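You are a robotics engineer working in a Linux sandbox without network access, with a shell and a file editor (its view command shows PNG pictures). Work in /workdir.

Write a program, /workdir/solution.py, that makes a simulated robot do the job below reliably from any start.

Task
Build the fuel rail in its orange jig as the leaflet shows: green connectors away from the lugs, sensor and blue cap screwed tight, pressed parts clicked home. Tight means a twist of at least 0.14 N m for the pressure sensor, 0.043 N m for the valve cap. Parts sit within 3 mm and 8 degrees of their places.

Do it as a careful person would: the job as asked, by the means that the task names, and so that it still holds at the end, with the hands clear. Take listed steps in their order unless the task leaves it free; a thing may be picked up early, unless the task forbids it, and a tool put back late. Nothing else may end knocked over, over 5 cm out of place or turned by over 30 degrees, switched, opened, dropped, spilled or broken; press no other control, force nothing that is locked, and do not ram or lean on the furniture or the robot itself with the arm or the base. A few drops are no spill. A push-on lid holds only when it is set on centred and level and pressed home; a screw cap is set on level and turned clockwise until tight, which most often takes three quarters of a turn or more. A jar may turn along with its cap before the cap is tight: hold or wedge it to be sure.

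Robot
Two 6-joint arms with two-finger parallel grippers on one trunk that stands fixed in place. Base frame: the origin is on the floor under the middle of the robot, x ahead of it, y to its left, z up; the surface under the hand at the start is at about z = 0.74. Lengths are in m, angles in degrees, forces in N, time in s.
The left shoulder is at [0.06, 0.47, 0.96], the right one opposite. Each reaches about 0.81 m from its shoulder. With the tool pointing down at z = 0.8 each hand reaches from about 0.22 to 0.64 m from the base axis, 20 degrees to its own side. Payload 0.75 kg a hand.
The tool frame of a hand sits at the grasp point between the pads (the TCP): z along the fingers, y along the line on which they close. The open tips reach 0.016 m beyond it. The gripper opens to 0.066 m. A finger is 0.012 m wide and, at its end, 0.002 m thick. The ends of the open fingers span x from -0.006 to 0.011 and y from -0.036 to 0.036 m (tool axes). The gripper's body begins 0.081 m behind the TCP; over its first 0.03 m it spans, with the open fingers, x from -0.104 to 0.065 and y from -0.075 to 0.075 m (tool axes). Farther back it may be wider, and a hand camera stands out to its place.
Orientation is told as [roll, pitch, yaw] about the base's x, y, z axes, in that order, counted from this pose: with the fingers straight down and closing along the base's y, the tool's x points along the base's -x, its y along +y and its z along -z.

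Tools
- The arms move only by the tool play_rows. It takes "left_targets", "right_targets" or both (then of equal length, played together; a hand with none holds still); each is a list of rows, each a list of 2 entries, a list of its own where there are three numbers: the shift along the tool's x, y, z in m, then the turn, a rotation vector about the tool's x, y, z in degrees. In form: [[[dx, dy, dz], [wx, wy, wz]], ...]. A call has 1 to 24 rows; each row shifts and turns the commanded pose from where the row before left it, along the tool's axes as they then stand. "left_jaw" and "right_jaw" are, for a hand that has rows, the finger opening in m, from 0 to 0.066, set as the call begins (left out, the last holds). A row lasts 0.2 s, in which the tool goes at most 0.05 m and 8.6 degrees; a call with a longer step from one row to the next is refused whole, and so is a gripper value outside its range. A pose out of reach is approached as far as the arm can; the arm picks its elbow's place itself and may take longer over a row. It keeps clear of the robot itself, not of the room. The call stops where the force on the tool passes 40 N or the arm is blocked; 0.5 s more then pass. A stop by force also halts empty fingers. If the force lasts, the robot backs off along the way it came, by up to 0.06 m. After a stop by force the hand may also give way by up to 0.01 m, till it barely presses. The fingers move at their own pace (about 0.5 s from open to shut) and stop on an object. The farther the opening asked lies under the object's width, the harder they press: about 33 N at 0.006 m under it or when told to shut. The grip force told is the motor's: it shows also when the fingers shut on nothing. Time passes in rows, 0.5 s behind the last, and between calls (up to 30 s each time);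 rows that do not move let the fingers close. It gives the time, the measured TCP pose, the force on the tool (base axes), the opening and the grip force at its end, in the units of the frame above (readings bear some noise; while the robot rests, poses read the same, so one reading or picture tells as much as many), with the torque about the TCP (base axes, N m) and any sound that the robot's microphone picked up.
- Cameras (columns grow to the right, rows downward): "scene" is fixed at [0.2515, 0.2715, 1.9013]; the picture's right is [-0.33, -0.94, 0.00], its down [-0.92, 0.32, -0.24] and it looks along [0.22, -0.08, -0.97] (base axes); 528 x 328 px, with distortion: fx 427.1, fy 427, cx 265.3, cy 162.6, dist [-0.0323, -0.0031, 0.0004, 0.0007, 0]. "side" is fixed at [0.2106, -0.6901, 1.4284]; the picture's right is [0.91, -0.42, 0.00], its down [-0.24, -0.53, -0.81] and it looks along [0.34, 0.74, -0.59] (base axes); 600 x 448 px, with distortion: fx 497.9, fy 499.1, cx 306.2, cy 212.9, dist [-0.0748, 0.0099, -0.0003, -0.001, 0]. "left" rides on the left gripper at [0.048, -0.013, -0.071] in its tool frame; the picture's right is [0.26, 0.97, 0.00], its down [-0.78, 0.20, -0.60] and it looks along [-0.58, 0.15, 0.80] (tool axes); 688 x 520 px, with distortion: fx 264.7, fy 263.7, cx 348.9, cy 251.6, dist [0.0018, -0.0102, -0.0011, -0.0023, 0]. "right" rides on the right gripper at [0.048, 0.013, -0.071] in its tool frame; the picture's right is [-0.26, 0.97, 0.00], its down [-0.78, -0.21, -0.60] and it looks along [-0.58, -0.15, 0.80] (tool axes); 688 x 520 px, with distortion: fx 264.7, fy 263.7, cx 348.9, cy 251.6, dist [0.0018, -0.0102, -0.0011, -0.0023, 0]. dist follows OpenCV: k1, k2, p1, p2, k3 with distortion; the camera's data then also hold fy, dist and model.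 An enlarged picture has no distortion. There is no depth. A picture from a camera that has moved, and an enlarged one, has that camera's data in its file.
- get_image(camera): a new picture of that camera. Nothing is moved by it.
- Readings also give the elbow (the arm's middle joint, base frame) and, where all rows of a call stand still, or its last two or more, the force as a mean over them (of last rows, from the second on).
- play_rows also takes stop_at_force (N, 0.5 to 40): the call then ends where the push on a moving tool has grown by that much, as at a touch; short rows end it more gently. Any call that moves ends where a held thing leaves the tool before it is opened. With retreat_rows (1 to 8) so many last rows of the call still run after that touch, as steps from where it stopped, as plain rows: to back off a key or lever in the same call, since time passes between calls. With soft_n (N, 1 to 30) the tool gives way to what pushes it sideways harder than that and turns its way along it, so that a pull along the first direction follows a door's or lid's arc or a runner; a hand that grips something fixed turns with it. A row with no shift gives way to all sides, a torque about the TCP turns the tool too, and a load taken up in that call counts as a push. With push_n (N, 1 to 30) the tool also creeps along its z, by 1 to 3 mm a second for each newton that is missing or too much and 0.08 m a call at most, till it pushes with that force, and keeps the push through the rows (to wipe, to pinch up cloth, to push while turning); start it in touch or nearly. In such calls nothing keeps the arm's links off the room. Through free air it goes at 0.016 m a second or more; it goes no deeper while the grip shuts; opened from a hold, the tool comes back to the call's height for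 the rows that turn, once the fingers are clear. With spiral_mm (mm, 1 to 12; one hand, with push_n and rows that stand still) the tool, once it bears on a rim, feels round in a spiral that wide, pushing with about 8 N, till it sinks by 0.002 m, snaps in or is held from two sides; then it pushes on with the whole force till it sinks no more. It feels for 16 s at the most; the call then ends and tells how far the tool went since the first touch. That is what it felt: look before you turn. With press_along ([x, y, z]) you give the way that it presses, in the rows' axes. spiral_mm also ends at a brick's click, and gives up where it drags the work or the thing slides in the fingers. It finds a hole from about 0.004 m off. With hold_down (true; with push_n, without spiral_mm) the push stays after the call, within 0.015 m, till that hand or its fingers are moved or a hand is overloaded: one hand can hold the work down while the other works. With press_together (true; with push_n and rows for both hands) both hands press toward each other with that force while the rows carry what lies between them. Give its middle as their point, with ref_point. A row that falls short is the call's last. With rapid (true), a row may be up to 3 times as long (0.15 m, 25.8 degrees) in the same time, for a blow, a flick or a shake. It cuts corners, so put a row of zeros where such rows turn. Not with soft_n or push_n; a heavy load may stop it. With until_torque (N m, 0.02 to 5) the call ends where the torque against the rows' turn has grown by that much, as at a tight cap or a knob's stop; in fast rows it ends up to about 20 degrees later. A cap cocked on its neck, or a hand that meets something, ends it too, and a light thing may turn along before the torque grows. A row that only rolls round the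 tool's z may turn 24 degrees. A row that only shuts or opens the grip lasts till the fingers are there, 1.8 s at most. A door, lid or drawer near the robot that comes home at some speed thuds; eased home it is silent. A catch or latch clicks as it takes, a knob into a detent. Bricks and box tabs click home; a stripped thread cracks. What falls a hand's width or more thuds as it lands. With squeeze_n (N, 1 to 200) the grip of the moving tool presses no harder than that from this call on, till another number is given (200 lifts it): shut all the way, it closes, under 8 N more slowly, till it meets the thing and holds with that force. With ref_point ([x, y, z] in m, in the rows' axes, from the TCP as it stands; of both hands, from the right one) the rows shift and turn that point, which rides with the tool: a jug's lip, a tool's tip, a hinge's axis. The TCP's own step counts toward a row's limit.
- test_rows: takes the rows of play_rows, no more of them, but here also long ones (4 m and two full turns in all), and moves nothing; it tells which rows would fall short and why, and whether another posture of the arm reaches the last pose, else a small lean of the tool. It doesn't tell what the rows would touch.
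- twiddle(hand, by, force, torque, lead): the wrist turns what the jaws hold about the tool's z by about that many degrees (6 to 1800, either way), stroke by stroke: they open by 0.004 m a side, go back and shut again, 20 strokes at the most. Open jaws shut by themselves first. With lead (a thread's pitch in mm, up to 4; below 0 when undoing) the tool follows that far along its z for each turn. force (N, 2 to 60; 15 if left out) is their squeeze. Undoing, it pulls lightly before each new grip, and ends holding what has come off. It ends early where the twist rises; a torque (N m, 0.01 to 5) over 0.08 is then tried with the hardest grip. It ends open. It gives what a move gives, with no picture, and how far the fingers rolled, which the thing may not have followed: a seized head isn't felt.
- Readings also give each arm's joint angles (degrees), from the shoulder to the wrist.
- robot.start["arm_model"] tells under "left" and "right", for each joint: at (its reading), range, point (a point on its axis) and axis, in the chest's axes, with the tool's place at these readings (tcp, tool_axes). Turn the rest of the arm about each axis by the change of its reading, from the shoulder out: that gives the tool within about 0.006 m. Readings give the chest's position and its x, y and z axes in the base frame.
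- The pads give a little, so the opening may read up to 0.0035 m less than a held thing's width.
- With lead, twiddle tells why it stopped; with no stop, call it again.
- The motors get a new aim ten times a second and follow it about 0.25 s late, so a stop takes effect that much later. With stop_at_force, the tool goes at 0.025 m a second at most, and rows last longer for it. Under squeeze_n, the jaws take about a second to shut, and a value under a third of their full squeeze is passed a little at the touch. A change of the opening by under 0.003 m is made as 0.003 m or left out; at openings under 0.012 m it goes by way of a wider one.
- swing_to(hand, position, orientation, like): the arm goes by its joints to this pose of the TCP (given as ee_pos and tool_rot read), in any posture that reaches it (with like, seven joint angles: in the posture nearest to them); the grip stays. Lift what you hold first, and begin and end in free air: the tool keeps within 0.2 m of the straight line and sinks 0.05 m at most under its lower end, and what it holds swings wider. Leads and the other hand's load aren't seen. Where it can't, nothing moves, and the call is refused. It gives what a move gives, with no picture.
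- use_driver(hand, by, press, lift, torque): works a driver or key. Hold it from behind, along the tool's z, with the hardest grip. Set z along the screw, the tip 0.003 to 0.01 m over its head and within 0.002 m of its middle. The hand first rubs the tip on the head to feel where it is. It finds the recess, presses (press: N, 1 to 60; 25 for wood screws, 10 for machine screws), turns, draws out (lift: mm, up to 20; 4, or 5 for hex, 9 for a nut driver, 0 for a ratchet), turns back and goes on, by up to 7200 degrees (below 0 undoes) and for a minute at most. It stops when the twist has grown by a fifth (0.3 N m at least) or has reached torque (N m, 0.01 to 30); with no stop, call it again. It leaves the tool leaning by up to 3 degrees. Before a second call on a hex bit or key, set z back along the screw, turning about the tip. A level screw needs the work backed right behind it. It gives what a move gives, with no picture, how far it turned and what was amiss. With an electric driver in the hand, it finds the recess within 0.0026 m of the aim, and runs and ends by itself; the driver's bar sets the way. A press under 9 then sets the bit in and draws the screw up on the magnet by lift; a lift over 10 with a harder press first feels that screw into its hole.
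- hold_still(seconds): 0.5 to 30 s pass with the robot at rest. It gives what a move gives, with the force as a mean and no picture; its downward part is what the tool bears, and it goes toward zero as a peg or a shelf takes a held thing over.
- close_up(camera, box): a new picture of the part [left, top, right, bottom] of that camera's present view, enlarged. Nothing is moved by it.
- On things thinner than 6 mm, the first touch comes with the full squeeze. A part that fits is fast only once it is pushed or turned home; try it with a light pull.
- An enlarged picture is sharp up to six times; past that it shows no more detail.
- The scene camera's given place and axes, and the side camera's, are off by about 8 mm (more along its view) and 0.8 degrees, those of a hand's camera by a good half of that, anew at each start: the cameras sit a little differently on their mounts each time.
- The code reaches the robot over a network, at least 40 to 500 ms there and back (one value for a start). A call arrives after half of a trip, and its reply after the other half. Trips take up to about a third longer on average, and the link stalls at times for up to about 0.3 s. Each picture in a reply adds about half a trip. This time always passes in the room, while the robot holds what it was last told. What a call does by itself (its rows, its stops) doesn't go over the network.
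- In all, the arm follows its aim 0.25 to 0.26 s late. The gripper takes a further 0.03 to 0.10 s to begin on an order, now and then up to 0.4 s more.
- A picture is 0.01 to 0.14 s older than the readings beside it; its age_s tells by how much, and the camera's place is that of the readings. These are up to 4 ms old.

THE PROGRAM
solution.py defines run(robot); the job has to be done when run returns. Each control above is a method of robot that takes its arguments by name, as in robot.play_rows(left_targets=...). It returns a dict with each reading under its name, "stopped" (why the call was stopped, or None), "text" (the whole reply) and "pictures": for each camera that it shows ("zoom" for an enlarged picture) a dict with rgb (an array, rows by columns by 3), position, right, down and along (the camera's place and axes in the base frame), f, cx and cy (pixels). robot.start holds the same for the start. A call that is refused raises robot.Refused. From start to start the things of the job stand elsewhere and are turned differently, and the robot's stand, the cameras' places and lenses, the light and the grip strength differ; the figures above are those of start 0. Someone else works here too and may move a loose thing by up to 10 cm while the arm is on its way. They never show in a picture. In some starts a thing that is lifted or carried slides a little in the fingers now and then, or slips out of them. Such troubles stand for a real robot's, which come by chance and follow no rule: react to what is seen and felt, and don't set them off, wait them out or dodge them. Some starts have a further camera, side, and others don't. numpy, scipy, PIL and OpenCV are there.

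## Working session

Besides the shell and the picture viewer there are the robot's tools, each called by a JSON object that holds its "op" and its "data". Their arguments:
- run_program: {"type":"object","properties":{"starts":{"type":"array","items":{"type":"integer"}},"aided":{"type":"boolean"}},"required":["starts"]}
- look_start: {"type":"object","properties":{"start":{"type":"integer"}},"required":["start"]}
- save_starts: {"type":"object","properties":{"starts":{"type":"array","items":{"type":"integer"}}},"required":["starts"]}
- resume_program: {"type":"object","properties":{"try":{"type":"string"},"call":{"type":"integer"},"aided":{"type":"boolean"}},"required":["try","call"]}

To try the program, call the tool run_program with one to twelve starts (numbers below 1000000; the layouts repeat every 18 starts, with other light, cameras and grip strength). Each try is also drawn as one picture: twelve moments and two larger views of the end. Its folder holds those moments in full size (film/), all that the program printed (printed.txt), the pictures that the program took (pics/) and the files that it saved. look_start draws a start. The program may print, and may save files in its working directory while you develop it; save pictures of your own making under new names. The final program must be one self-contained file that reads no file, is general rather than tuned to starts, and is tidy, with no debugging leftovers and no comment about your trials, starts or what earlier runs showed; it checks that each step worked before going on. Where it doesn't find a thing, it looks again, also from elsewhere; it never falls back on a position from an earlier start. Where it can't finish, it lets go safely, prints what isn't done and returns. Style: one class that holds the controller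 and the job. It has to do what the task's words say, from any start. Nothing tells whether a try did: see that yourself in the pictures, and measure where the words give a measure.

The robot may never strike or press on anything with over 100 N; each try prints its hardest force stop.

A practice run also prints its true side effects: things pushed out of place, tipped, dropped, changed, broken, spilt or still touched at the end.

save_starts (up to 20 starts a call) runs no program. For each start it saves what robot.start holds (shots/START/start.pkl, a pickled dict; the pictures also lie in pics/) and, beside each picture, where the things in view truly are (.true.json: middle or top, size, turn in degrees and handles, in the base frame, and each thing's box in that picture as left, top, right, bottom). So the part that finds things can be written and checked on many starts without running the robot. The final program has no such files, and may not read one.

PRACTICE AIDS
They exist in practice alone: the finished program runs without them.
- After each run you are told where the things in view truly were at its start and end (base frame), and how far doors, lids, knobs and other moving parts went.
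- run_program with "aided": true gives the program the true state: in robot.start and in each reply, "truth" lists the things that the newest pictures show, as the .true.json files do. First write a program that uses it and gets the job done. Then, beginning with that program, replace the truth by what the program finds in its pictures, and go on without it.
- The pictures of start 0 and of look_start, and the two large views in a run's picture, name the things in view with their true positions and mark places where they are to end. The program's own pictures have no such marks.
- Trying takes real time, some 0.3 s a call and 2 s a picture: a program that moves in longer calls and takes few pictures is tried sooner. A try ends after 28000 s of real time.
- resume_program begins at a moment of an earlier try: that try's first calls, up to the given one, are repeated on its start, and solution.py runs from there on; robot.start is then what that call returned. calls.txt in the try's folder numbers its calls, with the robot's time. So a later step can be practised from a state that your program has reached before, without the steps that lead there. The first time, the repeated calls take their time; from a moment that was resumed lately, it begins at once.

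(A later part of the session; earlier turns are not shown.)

```bash
cd /workdir; ls; ls runs | tail -15; wc -l src/*.py; cat build.py; diff -r src src_bak7 | head -150
```

```text
build.py
dev
mont.py
pics
runs
shots
solution.py
src
src_bak1
src_bak2
src_bak3
src_bak4
src_bak5
src_bak6
src_bak7
start0
tmp
056_start45
056_start54
057_start45
058_start72
058_start73
058_start74
058_start75
058_start76
058_start77
058_start78
058_start79
058_start81
058_start88
058_start90
058_start99
   177 src/a_base.py
   348 src/b_shapes.py
   290 src/c_vision.py
   452 src/d_control.py
    62 src/e_setup.py
   248 src/f_find.py
   257 src/g_handle.py
   462 src/h_fit.py
  2296 total
import glob,sys
text=''.join(open(f).read() for f in sorted(glob.glob('/workdir/src/*.py')))
open('/workdir/dev/job.py','w').write(text)
if len(sys.argv)>1:
    extra=''.join(open(f).read() for f in sys.argv[1:] if f!='-')
    open('/workdir/solution.py','w').write(text+extra)
diff -r src/d_control.py src_bak7/d_control.py
21c21
< BUSH_HEAD = (9.0, 14.0)
---
> BUSH_HEAD = (9.0, 16.0)
23,24c23
< FAINT, LIKELY, SURE, PLAIN, CLEAR = 0.33, 0.45, 0.55, 0.62, 0.73
< SPIN_TRIALS = {'sensor': (0, 15, -15, 30), 'injector': (0, 12, -12, 24, -24, 36, -36, 48, -48)}
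---
> LIKELY, SURE, PLAIN = 0.45, 0.55, 0.62
diff -r src/f_find.py src_bak7/f_find.py
57,59c57,58
<         attitudes = np.unique([pose[2, :3].round(2) for pose in poses], axis=0, return_index=True)[1]
<         likeliest = sorted({0, 1, 2, 3, *(() if kind == 'rail' else attitudes)})
<         return misfits[0] + 0.4 * (1 - showing(view, shape, poses[0])), [poses[k] for k in likeliest if k < len(poses)]
---
>         standing = [pose for pose in poses[4:] if abs(pose[2, 2]) > 0.99 and kind != 'rail']
>         return misfits[0] + 0.4 * (1 - showing(view, shape, poses[0])), list(poses[:4]) + standing
100,103c99,104
<         """Gives lost parts the best fits in these views that have enough merit; doubtful ones get a close look."""
<         def new(fit):
<             middle = carried(fit.pose, DRAWINGS[kind].middle)
<             return all(np.linalg.norm(carried(pose, shape.middle) - middle) > 8 for shape, pose in self.blockers())
---
>         """Gives the parts whose places aren't known the best fits in these views, if they have enough merit."""
>         def take(fit, least):
>             if lost and fit.merit > least:
>                 middle = carried(fit.pose, DRAWINGS[kind].middle)
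>                 if all(np.linalg.norm(carried(pose, shape.middle) - middle) > 8 for shape, pose in self.blockers()):
>                     lost.pop().pose = levelled(kind, fit.pose)
113,121c114,116
<                     if fits[-1].merit > SURE and new(fits[-1]):
<                         lost.pop().pose = levelled(kind, fits[-1].pose)
<             for fit in sorted(fits, key=lambda option: -option.merit)[:COUNTS.get(kind, 1) + 2]:
<                 if lost and fit.merit > FAINT and new(fit):
<                     lost[-1].pose = levelled(kind, fit.pose)
<                     if fit.merit > enough or self.examine(self.look_at(lost[-1]), lost[-1], SURE):
<                         lost.pop()
<                     else:
<                         lost[-1].pose = None
---
>                     take(fits[-1], SURE)
>             for doubtful in sorted(fits, key=lambda option: -option.merit):
>                 take(doubtful, enough)
172,178c167,168
<         spins = next((SPIN_TRIALS[kind] for kind in SPIN_TRIALS if shape is DRAWINGS[kind]), (0,))
<         to_middle = adjoint(shift(*-shape.middle))
<         doubt = doubt + to_middle @ scatter(0, (0, 0, 4 * any(spins))) @ to_middle.T
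<         for spread, pose, spin in product((0, 2, 12), poses, spins):
<             if best.merit > (CLEAR if spin else PLAIN):
<                 break
<             pose = pose @ turn('z', spin * DEG)
---
>         spins = SPINS[:4 if shape is DRAWINGS['sensor'] else 1]
>         for spread, pose in product((0, 2, 12), [pose @ spin for pose in poses for spin in spins]):
182c172
<             fit.merit = agreement([view], shape, fit.pose, blockers)[0] - 0.003 * spread - 0.0007 * abs(spin)
---
>             fit.merit = agreement([view], shape, fit.pose, blockers)[0] - 0.003 * spread
183a174,175
>             if best.merit > PLAIN:
>                 break
192c184
<     def examine(self, arm, part, enough=LIKELY):
---
>     def examine(self, arm, part):
202c194
<         if fit.merit > enough:
---
>         if fit.merit > LIKELY:
204c196
<         return fit.merit > enough
---
>         return fit.merit > LIKELY
diff -r src/h_fit.py src_bak7/h_fit.py
171,175d170
<     @staticmethod
<     def twist(step):
<         """How far a keyed part is turned in its seat."""
<         return abs(difference(step.seat, step.part.pose)[5]) * (step.kind in KEYED)
< 
184c179,180
<         offset, lean = (part.pose - step.seat)[:3, 3], slant(part.pose)
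---
>         offset, lean = difference(step.seat, part.pose), slant(part.pose)
>         awry = max(lean, abs(offset[5]) * (part.kind in KEYED))
188c184
<         elif np.linalg.norm(offset) < 2.2 and max(lean, self.twist(step)) < (1.5 if part.kind == 'rail' else 7) * DEG:
---
>         elif np.linalg.norm(offset[:3]) < 2.2 and awry < (1.5 if part.kind == 'rail' else 6) * DEG:
246c242
<         start = end + (4 + 20 * np.sin(slant(part.pose))) * outward + (0, 0, 2.5)
---
>         start = end + (4 + 20 * np.sin(slant(part.pose))) * outward
408c404
<         """Grips a part again that stands in its seat but isn't home, and fits it from there; a keyed one is drawn out."""
---
>         """Grips a part again that stands in its seat but isn't home, and fits it from there."""
412,414c408
<         if arm and part.kind in KEYED:
<             self.move(arm, shift(z=step.depth + 9) @ self.pose(arm), 5)
<         elif arm:
---
>         if arm:
426c420
<             if step.part and (step.kind in PITCHES or attempt % 4 == 0 or self.twist(step) > 4 * DEG):
---
>             if step.part and (step.kind in PITCHES or attempt % 4 == 0):
```

```bash
cd /workdir; cat src/h_fit.py
```

```text
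    # ------------------------------------------------------------ fitting

    @staticmethod
    def target(step):
        """The pose that the hand has to bring a step's part to."""
        return step.seat if step.cant is None else step.seat @ step.cant

    def seat_poses(self, arm, step):
        """The tool poses at which the held part is in its seat, and the effort of each."""
        part, grasps = arm.held, grasps_of(arm.held.kind)
        poses = self.target(step) @ (SPINS[:1] if part.kind in KEYED else SPINS) @ inverse(part.in_hand)
        lean = np.arctan2(-part.in_hand[0, 2], -part.in_hand[2, 2])
        drawback = grasps.drawbacks[part.grasp] + self.askew(part.kind, lean)
        costs = self.over_a_stroke(part.kind, self.delivery_effort(arm, poses))
        return poses, costs + (drawback if grasps.ends[part.grasp] == TOP else np.inf)

    @staticmethod
    def host_doubt(step):
        """How far the thing that takes a part may be from its drawn place."""
        shape, host = step.host
        to_middle = adjoint(shift(*-shape.middle) @ inverse(host) @ step.seat)
        return to_middle @ scatter((0.8, 0.8, 0.3), 2.0 if shape is DRAWINGS['injector'] else 0.3) @ to_middle.T

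    def around(self, step):
        """All that may hide some of a step's host."""
        return [(shape, pose) for shape, pose in self.fixed + self.blockers()
                if not (shape is step.host[0] and np.allclose(pose, step.host[1], atol=3))]

    def take_aim(self, arm, step):
        """Holds the part just over its seat and looks at both; gives the seat's pose as this arm has to reckon it."""
        part, (poses, costs) = arm.held, self.seat_poses(arm, step)
        seat = poses[np.argmin(costs + 0.1 * abs(self.joints(arm, poses)[0] - arm.q).max(1))] @ part.in_hand
        shape, host = step.host
        on_host, above = inverse(host) @ seat, shift(y=2.0 * (part.kind == 'bush'), z=step.depth + 9)
        if not self.travel(arm, above @ seat @ inverse(part.in_hand)):
            over_seat = np.linalg.norm((self.pose(arm) @ part.in_hand - seat)[:2, 3]) < 20
            return seat if self.slipped(arm) and over_seat else None
        for _ in range(3):
            before = part.in_hand
            view = self.picture(arm, np.vstack([self.framing(part, self.pose(arm) @ before, 8),
                                                self.framing(part, seat, 14)]), 1.0 if part.kind == 'rail' else 2.5)
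            if self.slipped(arm):
                break
            if not self.examine_held(arm, view):
                return self.set_down(arm)
            if apart(before, part.in_hand, 10, 10):
                return None
            pose = view.pose @ inverse(arm.camera) @ part.in_hand
            if part.kind != 'rail':
                fit = self.follow(view, shape, host, self.host_doubt(step), self.around(step) + [(part.drawing, pose)])
                seat = frame(seat[:3, :3], (fit.pose @ on_host)[:3, 3]) if fit.merit > LIKELY else seat
            miss = difference(above @ seat, pose)
            if np.linalg.norm(miss[:2]) < 3 and np.linalg.norm(miss[3:]) < 3 * DEG:
                break
            self.move(arm, above @ seat @ inverse(part.in_hand), 8)
        return seat

    def miss(self, arm, goal, point):
        """How far a point of the tool frame is from where it would be with the tool at the goal."""
        return carried(self.pose(arm), point) - carried(goal, point)

    def bear(self, arm, goal, point, force):
        """Pushes down at a point of the tool frame with about this force, along the line that leads to the goal."""
        q, lower = self.joints(arm, shift(z=self.miss(arm, goal, point)[2] - np.array([0, 3])) @ goal)[0]
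        way = np.sign(lower - arm.q) * (abs(lower - arm.q) > 0.05 * DEG)
        self.send(arm, [q - self.lag(arm, q, way) + self.yielding(arm, q, (0, 0, -force), point)] * 3)

    def hover(self, arm, goal, point, tolerance):
        """Comes down to a pose; as the joints' friction scatters the arm, this is repeated till a point is over its aim."""
        for attempt in range(8):
            self.drive(arm, self.straight(arm, shift(z=7) @ goal, goal, 2.4), True)
            miss = np.linalg.norm(self.miss(arm, goal, point) * (1, 1, 0.2))
            if miss < tolerance * (1 + attempt / 6) or self.slipped(arm):
                break
            self.move(arm, shift(z=7) @ goal)

    def push(self, arm, goal, point, depth, most):
        """Feeds down the last stretch to the goal with a rising force, till it clicks; gives the height that is left."""
        force, self.clicked = 3.0, False
        if self.miss(arm, goal, point)[2] > depth + 2:
            self.hover(arm, shift(z=depth + 2) @ goal, point, 1.1)
        height = self.miss(arm, goal, point)[2]
        while force <= (most if height < depth - RIM else min(most, 11)) and height > (-4 if most > 9 else -1.5):
            if self.clicked or self.slipped(arm):
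                break
            self.bear(arm, goal, point, force)
            before, height = height, self.miss(arm, goal, point)[2]
            force += 0 if before - height > 1 else 2 if force < 9 else 3
        self.anchor(arm)
        return height

    def spin_path(self, arm, pose, start, end):
        """The joint path that turns the held part, at this pose, about its axis from one angle to another."""
        angles = np.linspace(start, end, int(abs(end - start) / (7.6 * DEG)) + 2)[1:]
        return list(self.joints(arm, pose @ turn('z', angles) @ inverse(arm.held.in_hand))[0])

    def stroke(self, arm, pose, start, end, push=0.0):
        """Turns the hand clockwise about the part's axis; gives the torque, in N m, that the wrist reads at the end."""
        self.send(arm, self.aims(arm, self.spin_path(arm, pose, start, end), push)[0])
        return -arm.told[:3, 2] @ self.reading[arm.name + '_torque']

    def spin_range(self, arm, seat):
        """The angles between which the arm can turn the held part with ease, half a turn apart at most."""
        angles = np.arange(-12, 13) * 15 * DEG
        costs = self.delivery_effort(arm, seat @ turn('z', angles) @ inverse(arm.held.in_hand))
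        _, low, high = min((costs[i:j + 1].max() - 0.3 * (j - i) + 0.02 * i, i, j)
                           for i in range(13) for j in range(max(12, i + 3), i + 13))
        return angles[high], angles[low]

    def screw(self, arm, step, seat, height):
        """Turns the held part by more than its thread's length, and on till the fingers slip on it; tells if tight."""
        part, opening = arm.held, grasps_of(arm.held.kind).openings[arm.held.grasp]
        (high, low), pitch = self.spin_range(arm, seat), PITCHES[part.kind] / (2 * np.pi)
        pose, slips = shift(z=height) @ seat, 0
        self.stroke(arm, pose, 0, low, push=3)
        self.anchor(arm)
        self.grip(arm, opening)
        self.drive(arm, self.spin_path(arm, pose, low, low + 30 * DEG))
        idle = [self.stroke(arm, pose, low + angle * DEG, low + (angle - 10) * DEG) for angle in (30, 20, 10)]
        for height in np.arange(height + pitch * (2 * low - high), -3.5, pitch * (low - high)):
            pose, arm.jaw = shift(z=max(height, 0.5)) @ seat, opening
            self.anchor(arm)
            self.drive(arm, [arm.q] * 3 + self.spin_path(arm, pose, low, high))
            self.grip(arm, 0.0)
            twist = self.stroke(arm, pose, high, low)
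            idle += [twist] * int(height > 0.5)
            slips = slips + 1 if twist - np.median(idle) > SLIP_TWIST and not self.slipped(arm) else 0
            if slips >= 2 and height < -1.3:
                start = min(high, low + 90 * DEG)
                return part.kind == 'valve cap' or self.tighten(arm, seat, start, low, np.median(idle))
        return False

    def tighten(self, arm, seat, start, end, idle):
        """Takes the sensor by its hexagon and turns it in small steps till the twist is well over what is asked."""
        in_hand = arm.held.in_hand
        pose = shift(z=HEXAGON_HEIGHT - carried(inverse(in_hand), (PAD_X, 0, BITES[0][0]))[2]) @ seat
        self.anchor(arm)
        self.grip(arm, HEXAGON_OPENING)
        self.drive(arm, self.spin_path(arm, seat, end, start))
        self.move(arm, pose @ turn('z', start) @ inverse(in_hand), 4, True)
        self.grip(arm, 0.0)
        angles = np.arange(start, end, -4 * DEG)
        tight = any(self.stroke(arm, pose, a, b) - idle > SENSOR_TWIST for a, b in zip(angles, angles[1:]))
        self.grip(arm, HEXAGON_OPENING)
        return tight

    @staticmethod
    def snags(step):
        """Poses near which a part may stick on its way in: a bush cocked in the mouth of its hole, others too high."""
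        if step.kind == 'bush':
            return step.seat @ shift(z=11.5) @ SPINS[::3] @ turn('y', 32 * DEG) @ shift(z=-7)
        return step.seat @ shift(z=np.arange(5, step.depth, 5))

    def inspect(self, arm, step):
        """Looks at the part that was left in a seat; gives its fit, measured against its host."""
        part, (shape, host) = step.part, step.host
        view = self.picture(arm, self.framing(part, part.pose, 14), 1.5 if part.kind == 'rail' else 3)
        base = self.follow(view, shape, host, self.host_doubt(step), self.around(step))
        error = base.pose @ inverse(host) if base.merit > LIKELY else np.eye(4)
        to_middle, best = adjoint(shift(z=5 - part.drawing.middle[2])), Record(merit=-1.0)
        for poses, lean in ((np.array([part.pose, step.seat]), 1.0), (self.snags(step), 6.0)):
            doubt = to_middle @ scatter((0.6, 0.6, 1.5), (lean, lean, 1.0 if part.kind in KEYED else 15.0)) @ to_middle.T
            fit = self.follow(view, part.drawing, error @ poses, doubt, self.fixed + self.blockers(part))
            best = fit if fit.merit > best.merit + 0.05 else best
            if best.merit > PLAIN or part.kind == 'rail':
                break
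        best.pose = inverse(error) @ best.pose
        return best

    @staticmethod
    def twist(step):
        """How far a keyed part is turned in its seat."""
        return abs(difference(step.seat, step.part.pose)[5]) * (step.kind in KEYED)

    def check(self, arm, step, home):
        """Decides from a look at it whether a step is done, or its part is to be pressed again, or has gone astray."""
        part = step.part
        fits = [self.inspect(arm, step)] if self.covered(part, self.pose(arm) @ arm.camera) < 0.3 else []
        while len(fits) < 3 and not any(fit.merit > SURE for fit in fits):
            fits.append(self.inspect(self.look_at(part), step))
        fit = max(fits, key=lambda option: option.merit)
        part.pose = fit.pose if fit.merit > LIKELY else part.pose
        offset, lean = (part.pose - step.seat)[:3, 3], slant(part.pose)
        if fit.merit <= LIKELY and not home:
            step.part = None
            self.look_for(part)
        elif np.linalg.norm(offset) < 2.2 and max(lean, self.twist(step)) < (1.5 if part.kind == 'rail' else 7) * DEG:
            step.done = home or part.kind in LAID
        elif part.kind == 'rail' or np.linalg.norm(offset[:2]) > 5.5 or lean > 45 * DEG:
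            step.part = None
        if step.done and part.kind in KEYED:
            part.pose = step.seat

    def reclaim(self, step):
        """Looks whether a part that has gone missing sits in this step's seat."""
        missing = [part for part in self.loose(step.kind) if part.pose is None]
        if missing and not step.part and not any(arm.held for arm in self.arms):
            part = step.part = missing[0]
            part.pose = step.seat
            fit = self.inspect(self.look_at(part), step)
            step.part, part.pose = (part, fit.pose) if fit.merit > PLAIN and part.kind != 'rail' else (None, None)

    def fit(self, arm, step, seat):
        """Lays, presses or screws the held part into its seat, and checks it; one that won't go in is kept in hand."""
        part, depth = arm.held, step.depth - (self.target(step) - step.seat)[2, 3]
        most = PUSHES.get(part.kind, 30) if step.cant is None else 5
        height = self.push(arm, seat @ inverse(part.in_hand), part.in_hand[:3, 3], depth, most)
        home = self.clicked
        if self.slipped(arm):
            height = 0.0
        elif not home and height > depth - RIM:
            self.move(arm, shift(z=10) @ self.pose(arm), 5)
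            return
        elif part.kind in PITCHES:
            home = self.screw(arm, step, seat, height)
            self.anchor(arm)
        step.part, part.pose = part, shift(z=0 if home else max(height, 0)) @ step.seat @ turn('z', heading(seat))
        self.let_go(arm, 50 if part.kind in ('rail', 'sensor') else 35)
        self.check(arm, step, home)

    def plan_touch(self, part, start, end, way=None):
        """The arm, its first pose and its fingertip for a stroke between two points, pushing down or a level way."""
        count = 4000
        poses, sides = hand_turns(self.rng, count, 35), self.rng.choice((-1, 1), count)
        tips = np.c_[PAD_X + np.clip(-40 * poses[:, 2, 0], -4, 4), sides * (OPEN / 2 + 1), np.full(count, TIP)]
        inward = -sides[:, None] * poses[:, :3, 1]
        if way is None:
            awry = 8 * abs(inward[:, 2])
        else:
            tips[:, :2] = np.c_[np.full(count, PAD_X), sides * OPEN / 2]
            awry = 25 * (1 - unit(inward * (1, 1, 0)) @ way) + 20 * np.maximum(-inward[:, 2], 0)
        poses[:, :3, 3] = start - (poses[:, :3, :3] @ tips[:, :, None])[:, :, 0]
        costs = np.array([self.effort(arm, shift(*end - start) @ poses, (OPEN, OPEN), part) + awry +
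                          np.minimum(self.effort(arm, poses, (OPEN, OPEN), part), 10) / 2 +
                          0.3 * abs(self.joints(arm, poses)[0] - arm.q).max(1) for arm in self.arms])
        index, k = np.unravel_index(costs.argmin(), costs.shape)
        self.arms[index].jaw = OPEN
        return self.arms[index] if costs.min() < np.inf else None, poses[k], tips[k]

    def stand_up(self, step):
        """Nudges the head of a bush that stands cocked in the mouth of its hole, so that it drops in."""
        part, (radius, height) = step.part, BUSH_HEAD
        outward = unit(part.pose[:3, 2] * (1, 1, 0))
        end = step.seat[:3, 3] + radius * outward + (0, 0, height)
        start = end + (4 + 20 * np.sin(slant(part.pose))) * outward + (0, 0, 2.5)
        arm, pose, _ = self.plan_touch(part, start, end, -outward)
        if arm and self.travel(arm, pose @ shift(z=-25)):
            self.move(arm, pose, 4, True)
            self.move(arm, shift(*end - start) @ pose, 2)
            self.move(arm, pose @ shift(z=-35), 10)
            self.check(arm, step, False)

    def press(self, step):
        """Presses a part that stands loose in its seat home with one fingertip; a ring is pressed on its high side."""
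        part = step.part
        spot = np.r_[8 * unit(part.pose[2, :2]) * (part.kind == 'ring'), part.drawing.corners[:, 2].max()]
        start, end = carried(part.pose, spot), carried(step.seat @ turn('z', heading(part.pose)), spot)
        arm, touch, tip = self.plan_touch(part, start, end)
        if arm and self.travel(arm, shift(z=15) @ touch):
            self.move(arm, shift(z=1) @ touch, 3, True)
            self.bear(arm, touch, tip, 4)
            self.push(arm, shift(*end - start) @ touch, tip, step.depth + 10, PUSHES.get(part.kind, 33))
            self.move(arm, self.pose(arm) @ shift(z=-35), 12)
            self.check(arm, step, self.clicked)

    # ------------------------------------------------------------ the job

    def loose(self, kind=None):
        return [part for part in self.parts if kind in (None, part.kind) and
                not any(step.part is part for step in self.steps)]

    def last_step(self, part):
        """The number of the last step that may need this part."""
        return max(k for k, step in enumerate(self.steps) if step.kind == part.kind)

    def room_at(self, part, offset=(0, 0, 0)):
        """The least effort of gripping a part where it lies, or beside that place."""
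        grasps = grasps_of(part.kind)
        poses = shift(*offset) @ part.pose @ inverse(grasps.poses)
        return min((self.effort(arm, poses, grasps.spans, part) + grasps.drawbacks).min() for arm in self.arms)

    def set_down(self, arm):
        """Empties a hand onto the table."""
        for _ in range(3):
            if self.still_holds(arm):
                self.put_down(arm, self.fitting_efforts(arm.held, self.steps[self.last_step(arm.held)].seat))
        if self.still_holds(arm):
            self.lower(arm)

    def set_aside(self, part):
        """Moves a part to a free place on the table."""
        for _ in range(3):
            arm = self.pick(part, self.fitting_efforts(part, self.steps[self.last_step(part)].seat))
            if arm:
                return self.set_down(arm)

    def make_way(self):
        """Moves the parts that lie in the way of the work, or that would be hard to get at by the time they're needed."""
        for part in self.loose():
            if part.pose is None or part.kind == 'rail' or (abs(part.pose[:2, 3]) > (330, 170)).any():
                continue
            points = carried(part.pose, part.drawing.skin)
            cover, effort = self.heights(points, 5, part), self.room_at(part)
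            with self.as_built([step for step in self.steps[:self.last_step(part)] if not step.done]):
                hindered = (self.heights(points, 5, part) > cover).any() or self.room_at(part) > effort + SETTING
            if hindered:
                self.set_aside(part)

    def plan_shove(self, part, way):
        """The effort, the arm and the first pose of a stroke of the shut fingers that moves a part this way."""
        points, count = carried(part.pose, part.drawing.skin), 40000
        sunk = [(self.heights(points + gone * way, 0, part) > points[:, 2] + 1).mean() for gone in (0, 8, 20)]
        starts, options = hand_turns(self.rng, count, 52), [(np.inf, None, None)]
        starts[:, :3, 3] = self.rng.choice(points, count) - self.rng.uniform(4, 14, (count, 1)) * way - \
            starts[:, :3, :3] @ (PAD_X, 0, TIP)
        hulls, tips = [carried(part.pose, hull) for hull in part.drawing.hulls], fingers(0)[fingers(0)[:, 2] > -8]
        for arm in self.arms if max(sunk) < sunk[0] + 0.04 else ():
            poses = starts[self.joints(arm, starts)[1] & (starts[:, 2, 3] > 0)][:1500]
            costs = np.max([self.effort(arm, shift(*gone * way) @ poses, (0, 0), part) for gone in (0, 15, 30)], axis=0)
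            off_middle = np.cross((poses @ shift(PAD_X, 0, TIP))[:, :3, 3] - carried(part.pose, part.drawing.middle), way)
            costs += np.linalg.norm(off_middle, axis=1) / 2.5
            rows = np.argsort(costs)[:500]
            spots = tips @ np.swapaxes(poses[rows, :3, :3], 1, 2) + poses[rows, None, :3, 3]
            gaps, bites = [distance_from(hulls, spots + gone * way).min(1) for gone in (0, 12)]
            costs = costs[rows] + np.maximum(bites + 4, 0) - 3 * way @ unit(self.shoulder(arm) - points.mean(0))
            options += [(cost, arm, pose) for cost, pose, fit in zip(costs, poses[rows], (gaps > 1.5) & (bites < -2)) if fit]
        return min(options, key=lambda option: option[0])

    def shove(self, part):
        """Pushes a part that no hand can grip a little way along the table; tells whether there was a way to."""
        options, room = [], self.room_at(part)
        for way in SPINS[::2, :3, 0]:
            rooms = np.array([self.room_at(part, gone * way) for gone in (20, 45)])
            cost, arm, start = self.plan_shove(part, way) if rooms.min() <= room - 0.5 else (np.inf, None, None)
            if cost < np.inf:
                options.append((cost + np.minimum(rooms, 15) @ (0.7, 0.5) + self.rng.uniform(0, 1.5), way, arm, start))
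        if not options:
            return False
        (_, way, arm, start), before = min(options, key=lambda option: option[0]), part.pose
        arm.jaw = OPEN
        self.travel(arm, self.standoff(arm, start, part))
        if self.examine(arm, part):
            start, arm.jaw = shift(*(part.pose - before)[:2, 3]) @ start, 0.0
            if self.travel(arm, shift(z=30) @ start) and self.move(arm, start, 6, True):
                self.move(arm, shift(*30 * way) @ start, 3)
                self.move(arm, shift(z=40) @ self.pose(arm), 12)
                part.pose = shift(*22 * way) @ part.pose
            self.grip(arm, OPEN)
        self.look_for(part)
        return True

    def free(self, part):
        """Makes room for the fingers at a part by moving a neighbour, or else the part; tells whether it moved any."""
        allowance, points = 20 * (part.kind == 'rail'), carried(part.pose, part.drawing.skin)
        if self.room_at(part) > 15 + allowance:
            self.map_clutter(self.scan(points.mean(0) * (1, 1, 0), 100))
            self.examine(self.look_at(part), part)
        tightness = self.room_at(part) - allowance
        gaps = [(distance_from([carried(other.pose, hull) for hull in other.drawing.hulls], points).min(), other)
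                for other in self.loose() if other is not part and other.pose is not None and other.kind != 'rail']
        for gap, other in sorted(gaps, key=lambda pair: pair[0]):
            if tightness > 6.5 and gap < 30 and self.room_at(other) < 8:
                self.set_aside(other)
                return True
        return tightness > 15 and self.shove(part)

    def fetch(self, step):
        """Gets a part for a step into a hand that can fit it; gives that arm."""
        searches = meetings = 0
        for _ in range(14):
            arm = next((arm for arm in self.arms if self.still_holds(arm)), None)
            known = [part for part in self.loose(step.kind) if part.pose is not None]
            fitting = self.fitting_efforts(self.loose(step.kind)[0], self.target(step))
            if arm:
                own = self.seat_poses(arm, step)[1].min()
                if own < fitting.min() + SETTING + 1:
                    return arm
                meetings += 1
                by_foot = grasps_of(step.kind).ends[arm.held.grasp] == FOOT
                meeting = self.plan_meeting(arm, fitting) if by_foot and meetings % 4 else None
                if meeting and meeting.cost < np.inf and meeting.fitting < fitting.min() + SETTING + 2:
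                    self.hand_over(arm, meeting)
                elif not self.put_down(arm, fitting):
                    if own < np.inf:
                        return arm
                    self.set_down(arm)
            elif len(known) < len(self.loose(step.kind)) and searches < (1 if known else 3):
                searches += 1
                self.survey()
            elif known:
                efforts = [self.picking_efforts(part, part.pose, fitting).min() for part in known]
                self.pick(known[np.argmin(np.minimum(efforts, self.rng.uniform(40, 50, len(known))))], fitting)
        return None

    def plan_cant(self, step):
        """Where no hand can bring a bush in upright, it is stood aslant in the mouth of its hole; gives that slant."""
        part = self.loose(step.kind)[0]
        best, least = None, self.fitting_efforts(part, step.seat).min()
        for tilt, towards in product((8, 14, 20, 26) if step.kind == 'bush' else (), range(0, 181, 15)):
            cant, drawback = shift(z=7.8) @ turn('z', towards * DEG) @ turn('y', tilt * DEG) @ shift(z=-4), 4 + tilt / 5
            if least > drawback:
                cost = drawback + self.fitting_efforts(part, step.seat @ cant).min()
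                best, least = (cant, cost) if cost < least else (best, least)
        return best

    def refit(self, step):
        """Grips a part again that stands in its seat but isn't home, and fits it from there; a keyed one is drawn out."""
        part, seat = step.part, step.part.pose.copy()
        arm = self.take(part, self.fitting_efforts(part, step.seat))
        step.part = part if part.pose is not None and np.allclose(part.pose[:2, 3], seat[:2, 3], atol=3) else None
        if arm and part.kind in KEYED:
            self.move(arm, shift(z=step.depth + 9) @ self.pose(arm), 5)
        elif arm:
            seat = self.pose(arm) @ part.in_hand
            self.fit(arm, step, shift(*seat[:2, 3], step.seat[2, 3]) @ turn('z', heading(seat)))

    def perform(self, step):
        """Carries out one step, in several attempts if need be; tells whether it is done."""
        self.make_way()
        step.cant = self.plan_cant(step)
        for attempt in range(1, 13):
            for arm in self.arms if attempt % 4 == 0 else ():
                self.set_down(arm)
            self.reclaim(step)
            if step.part and (step.kind in PITCHES or attempt % 4 == 0 or self.twist(step) > 4 * DEG):
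                self.refit(step)
            elif step.part and step.kind == 'bush' and slant(step.part.pose) > 12 * DEG:
                self.stand_up(step)
            elif step.part:
                self.press(step)
            else:
                arm = self.fetch(step)
                if arm is None:
                    break
                seat = self.take_aim(arm, step)
                if seat is not None:
                    self.fit(arm, step, seat)
            if step.done:
                break
        return step.done

    def run(self):
        try:
            if self.get_ready():
                for _ in range(2):
                    if any(part.pose is None for part in self.parts):
                        self.survey()
                all(self.perform(step) for step in self.steps)
        except self.robot.Refused as refusal:
            print('The robot refused a move:', refusal)
        with suppress(self.robot.Refused):
            for arm in self.arms:
                self.set_down(arm)
            for arm in self.arms:
                self.park(arm)
        missing = [step.kind for step in self.steps if not step.done]
        print('Not done: ' + ', '.join(missing) + '.' if missing else 'The fuel rail is built.')


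def run(robot):
    FuelRailJob(robot).run()
```

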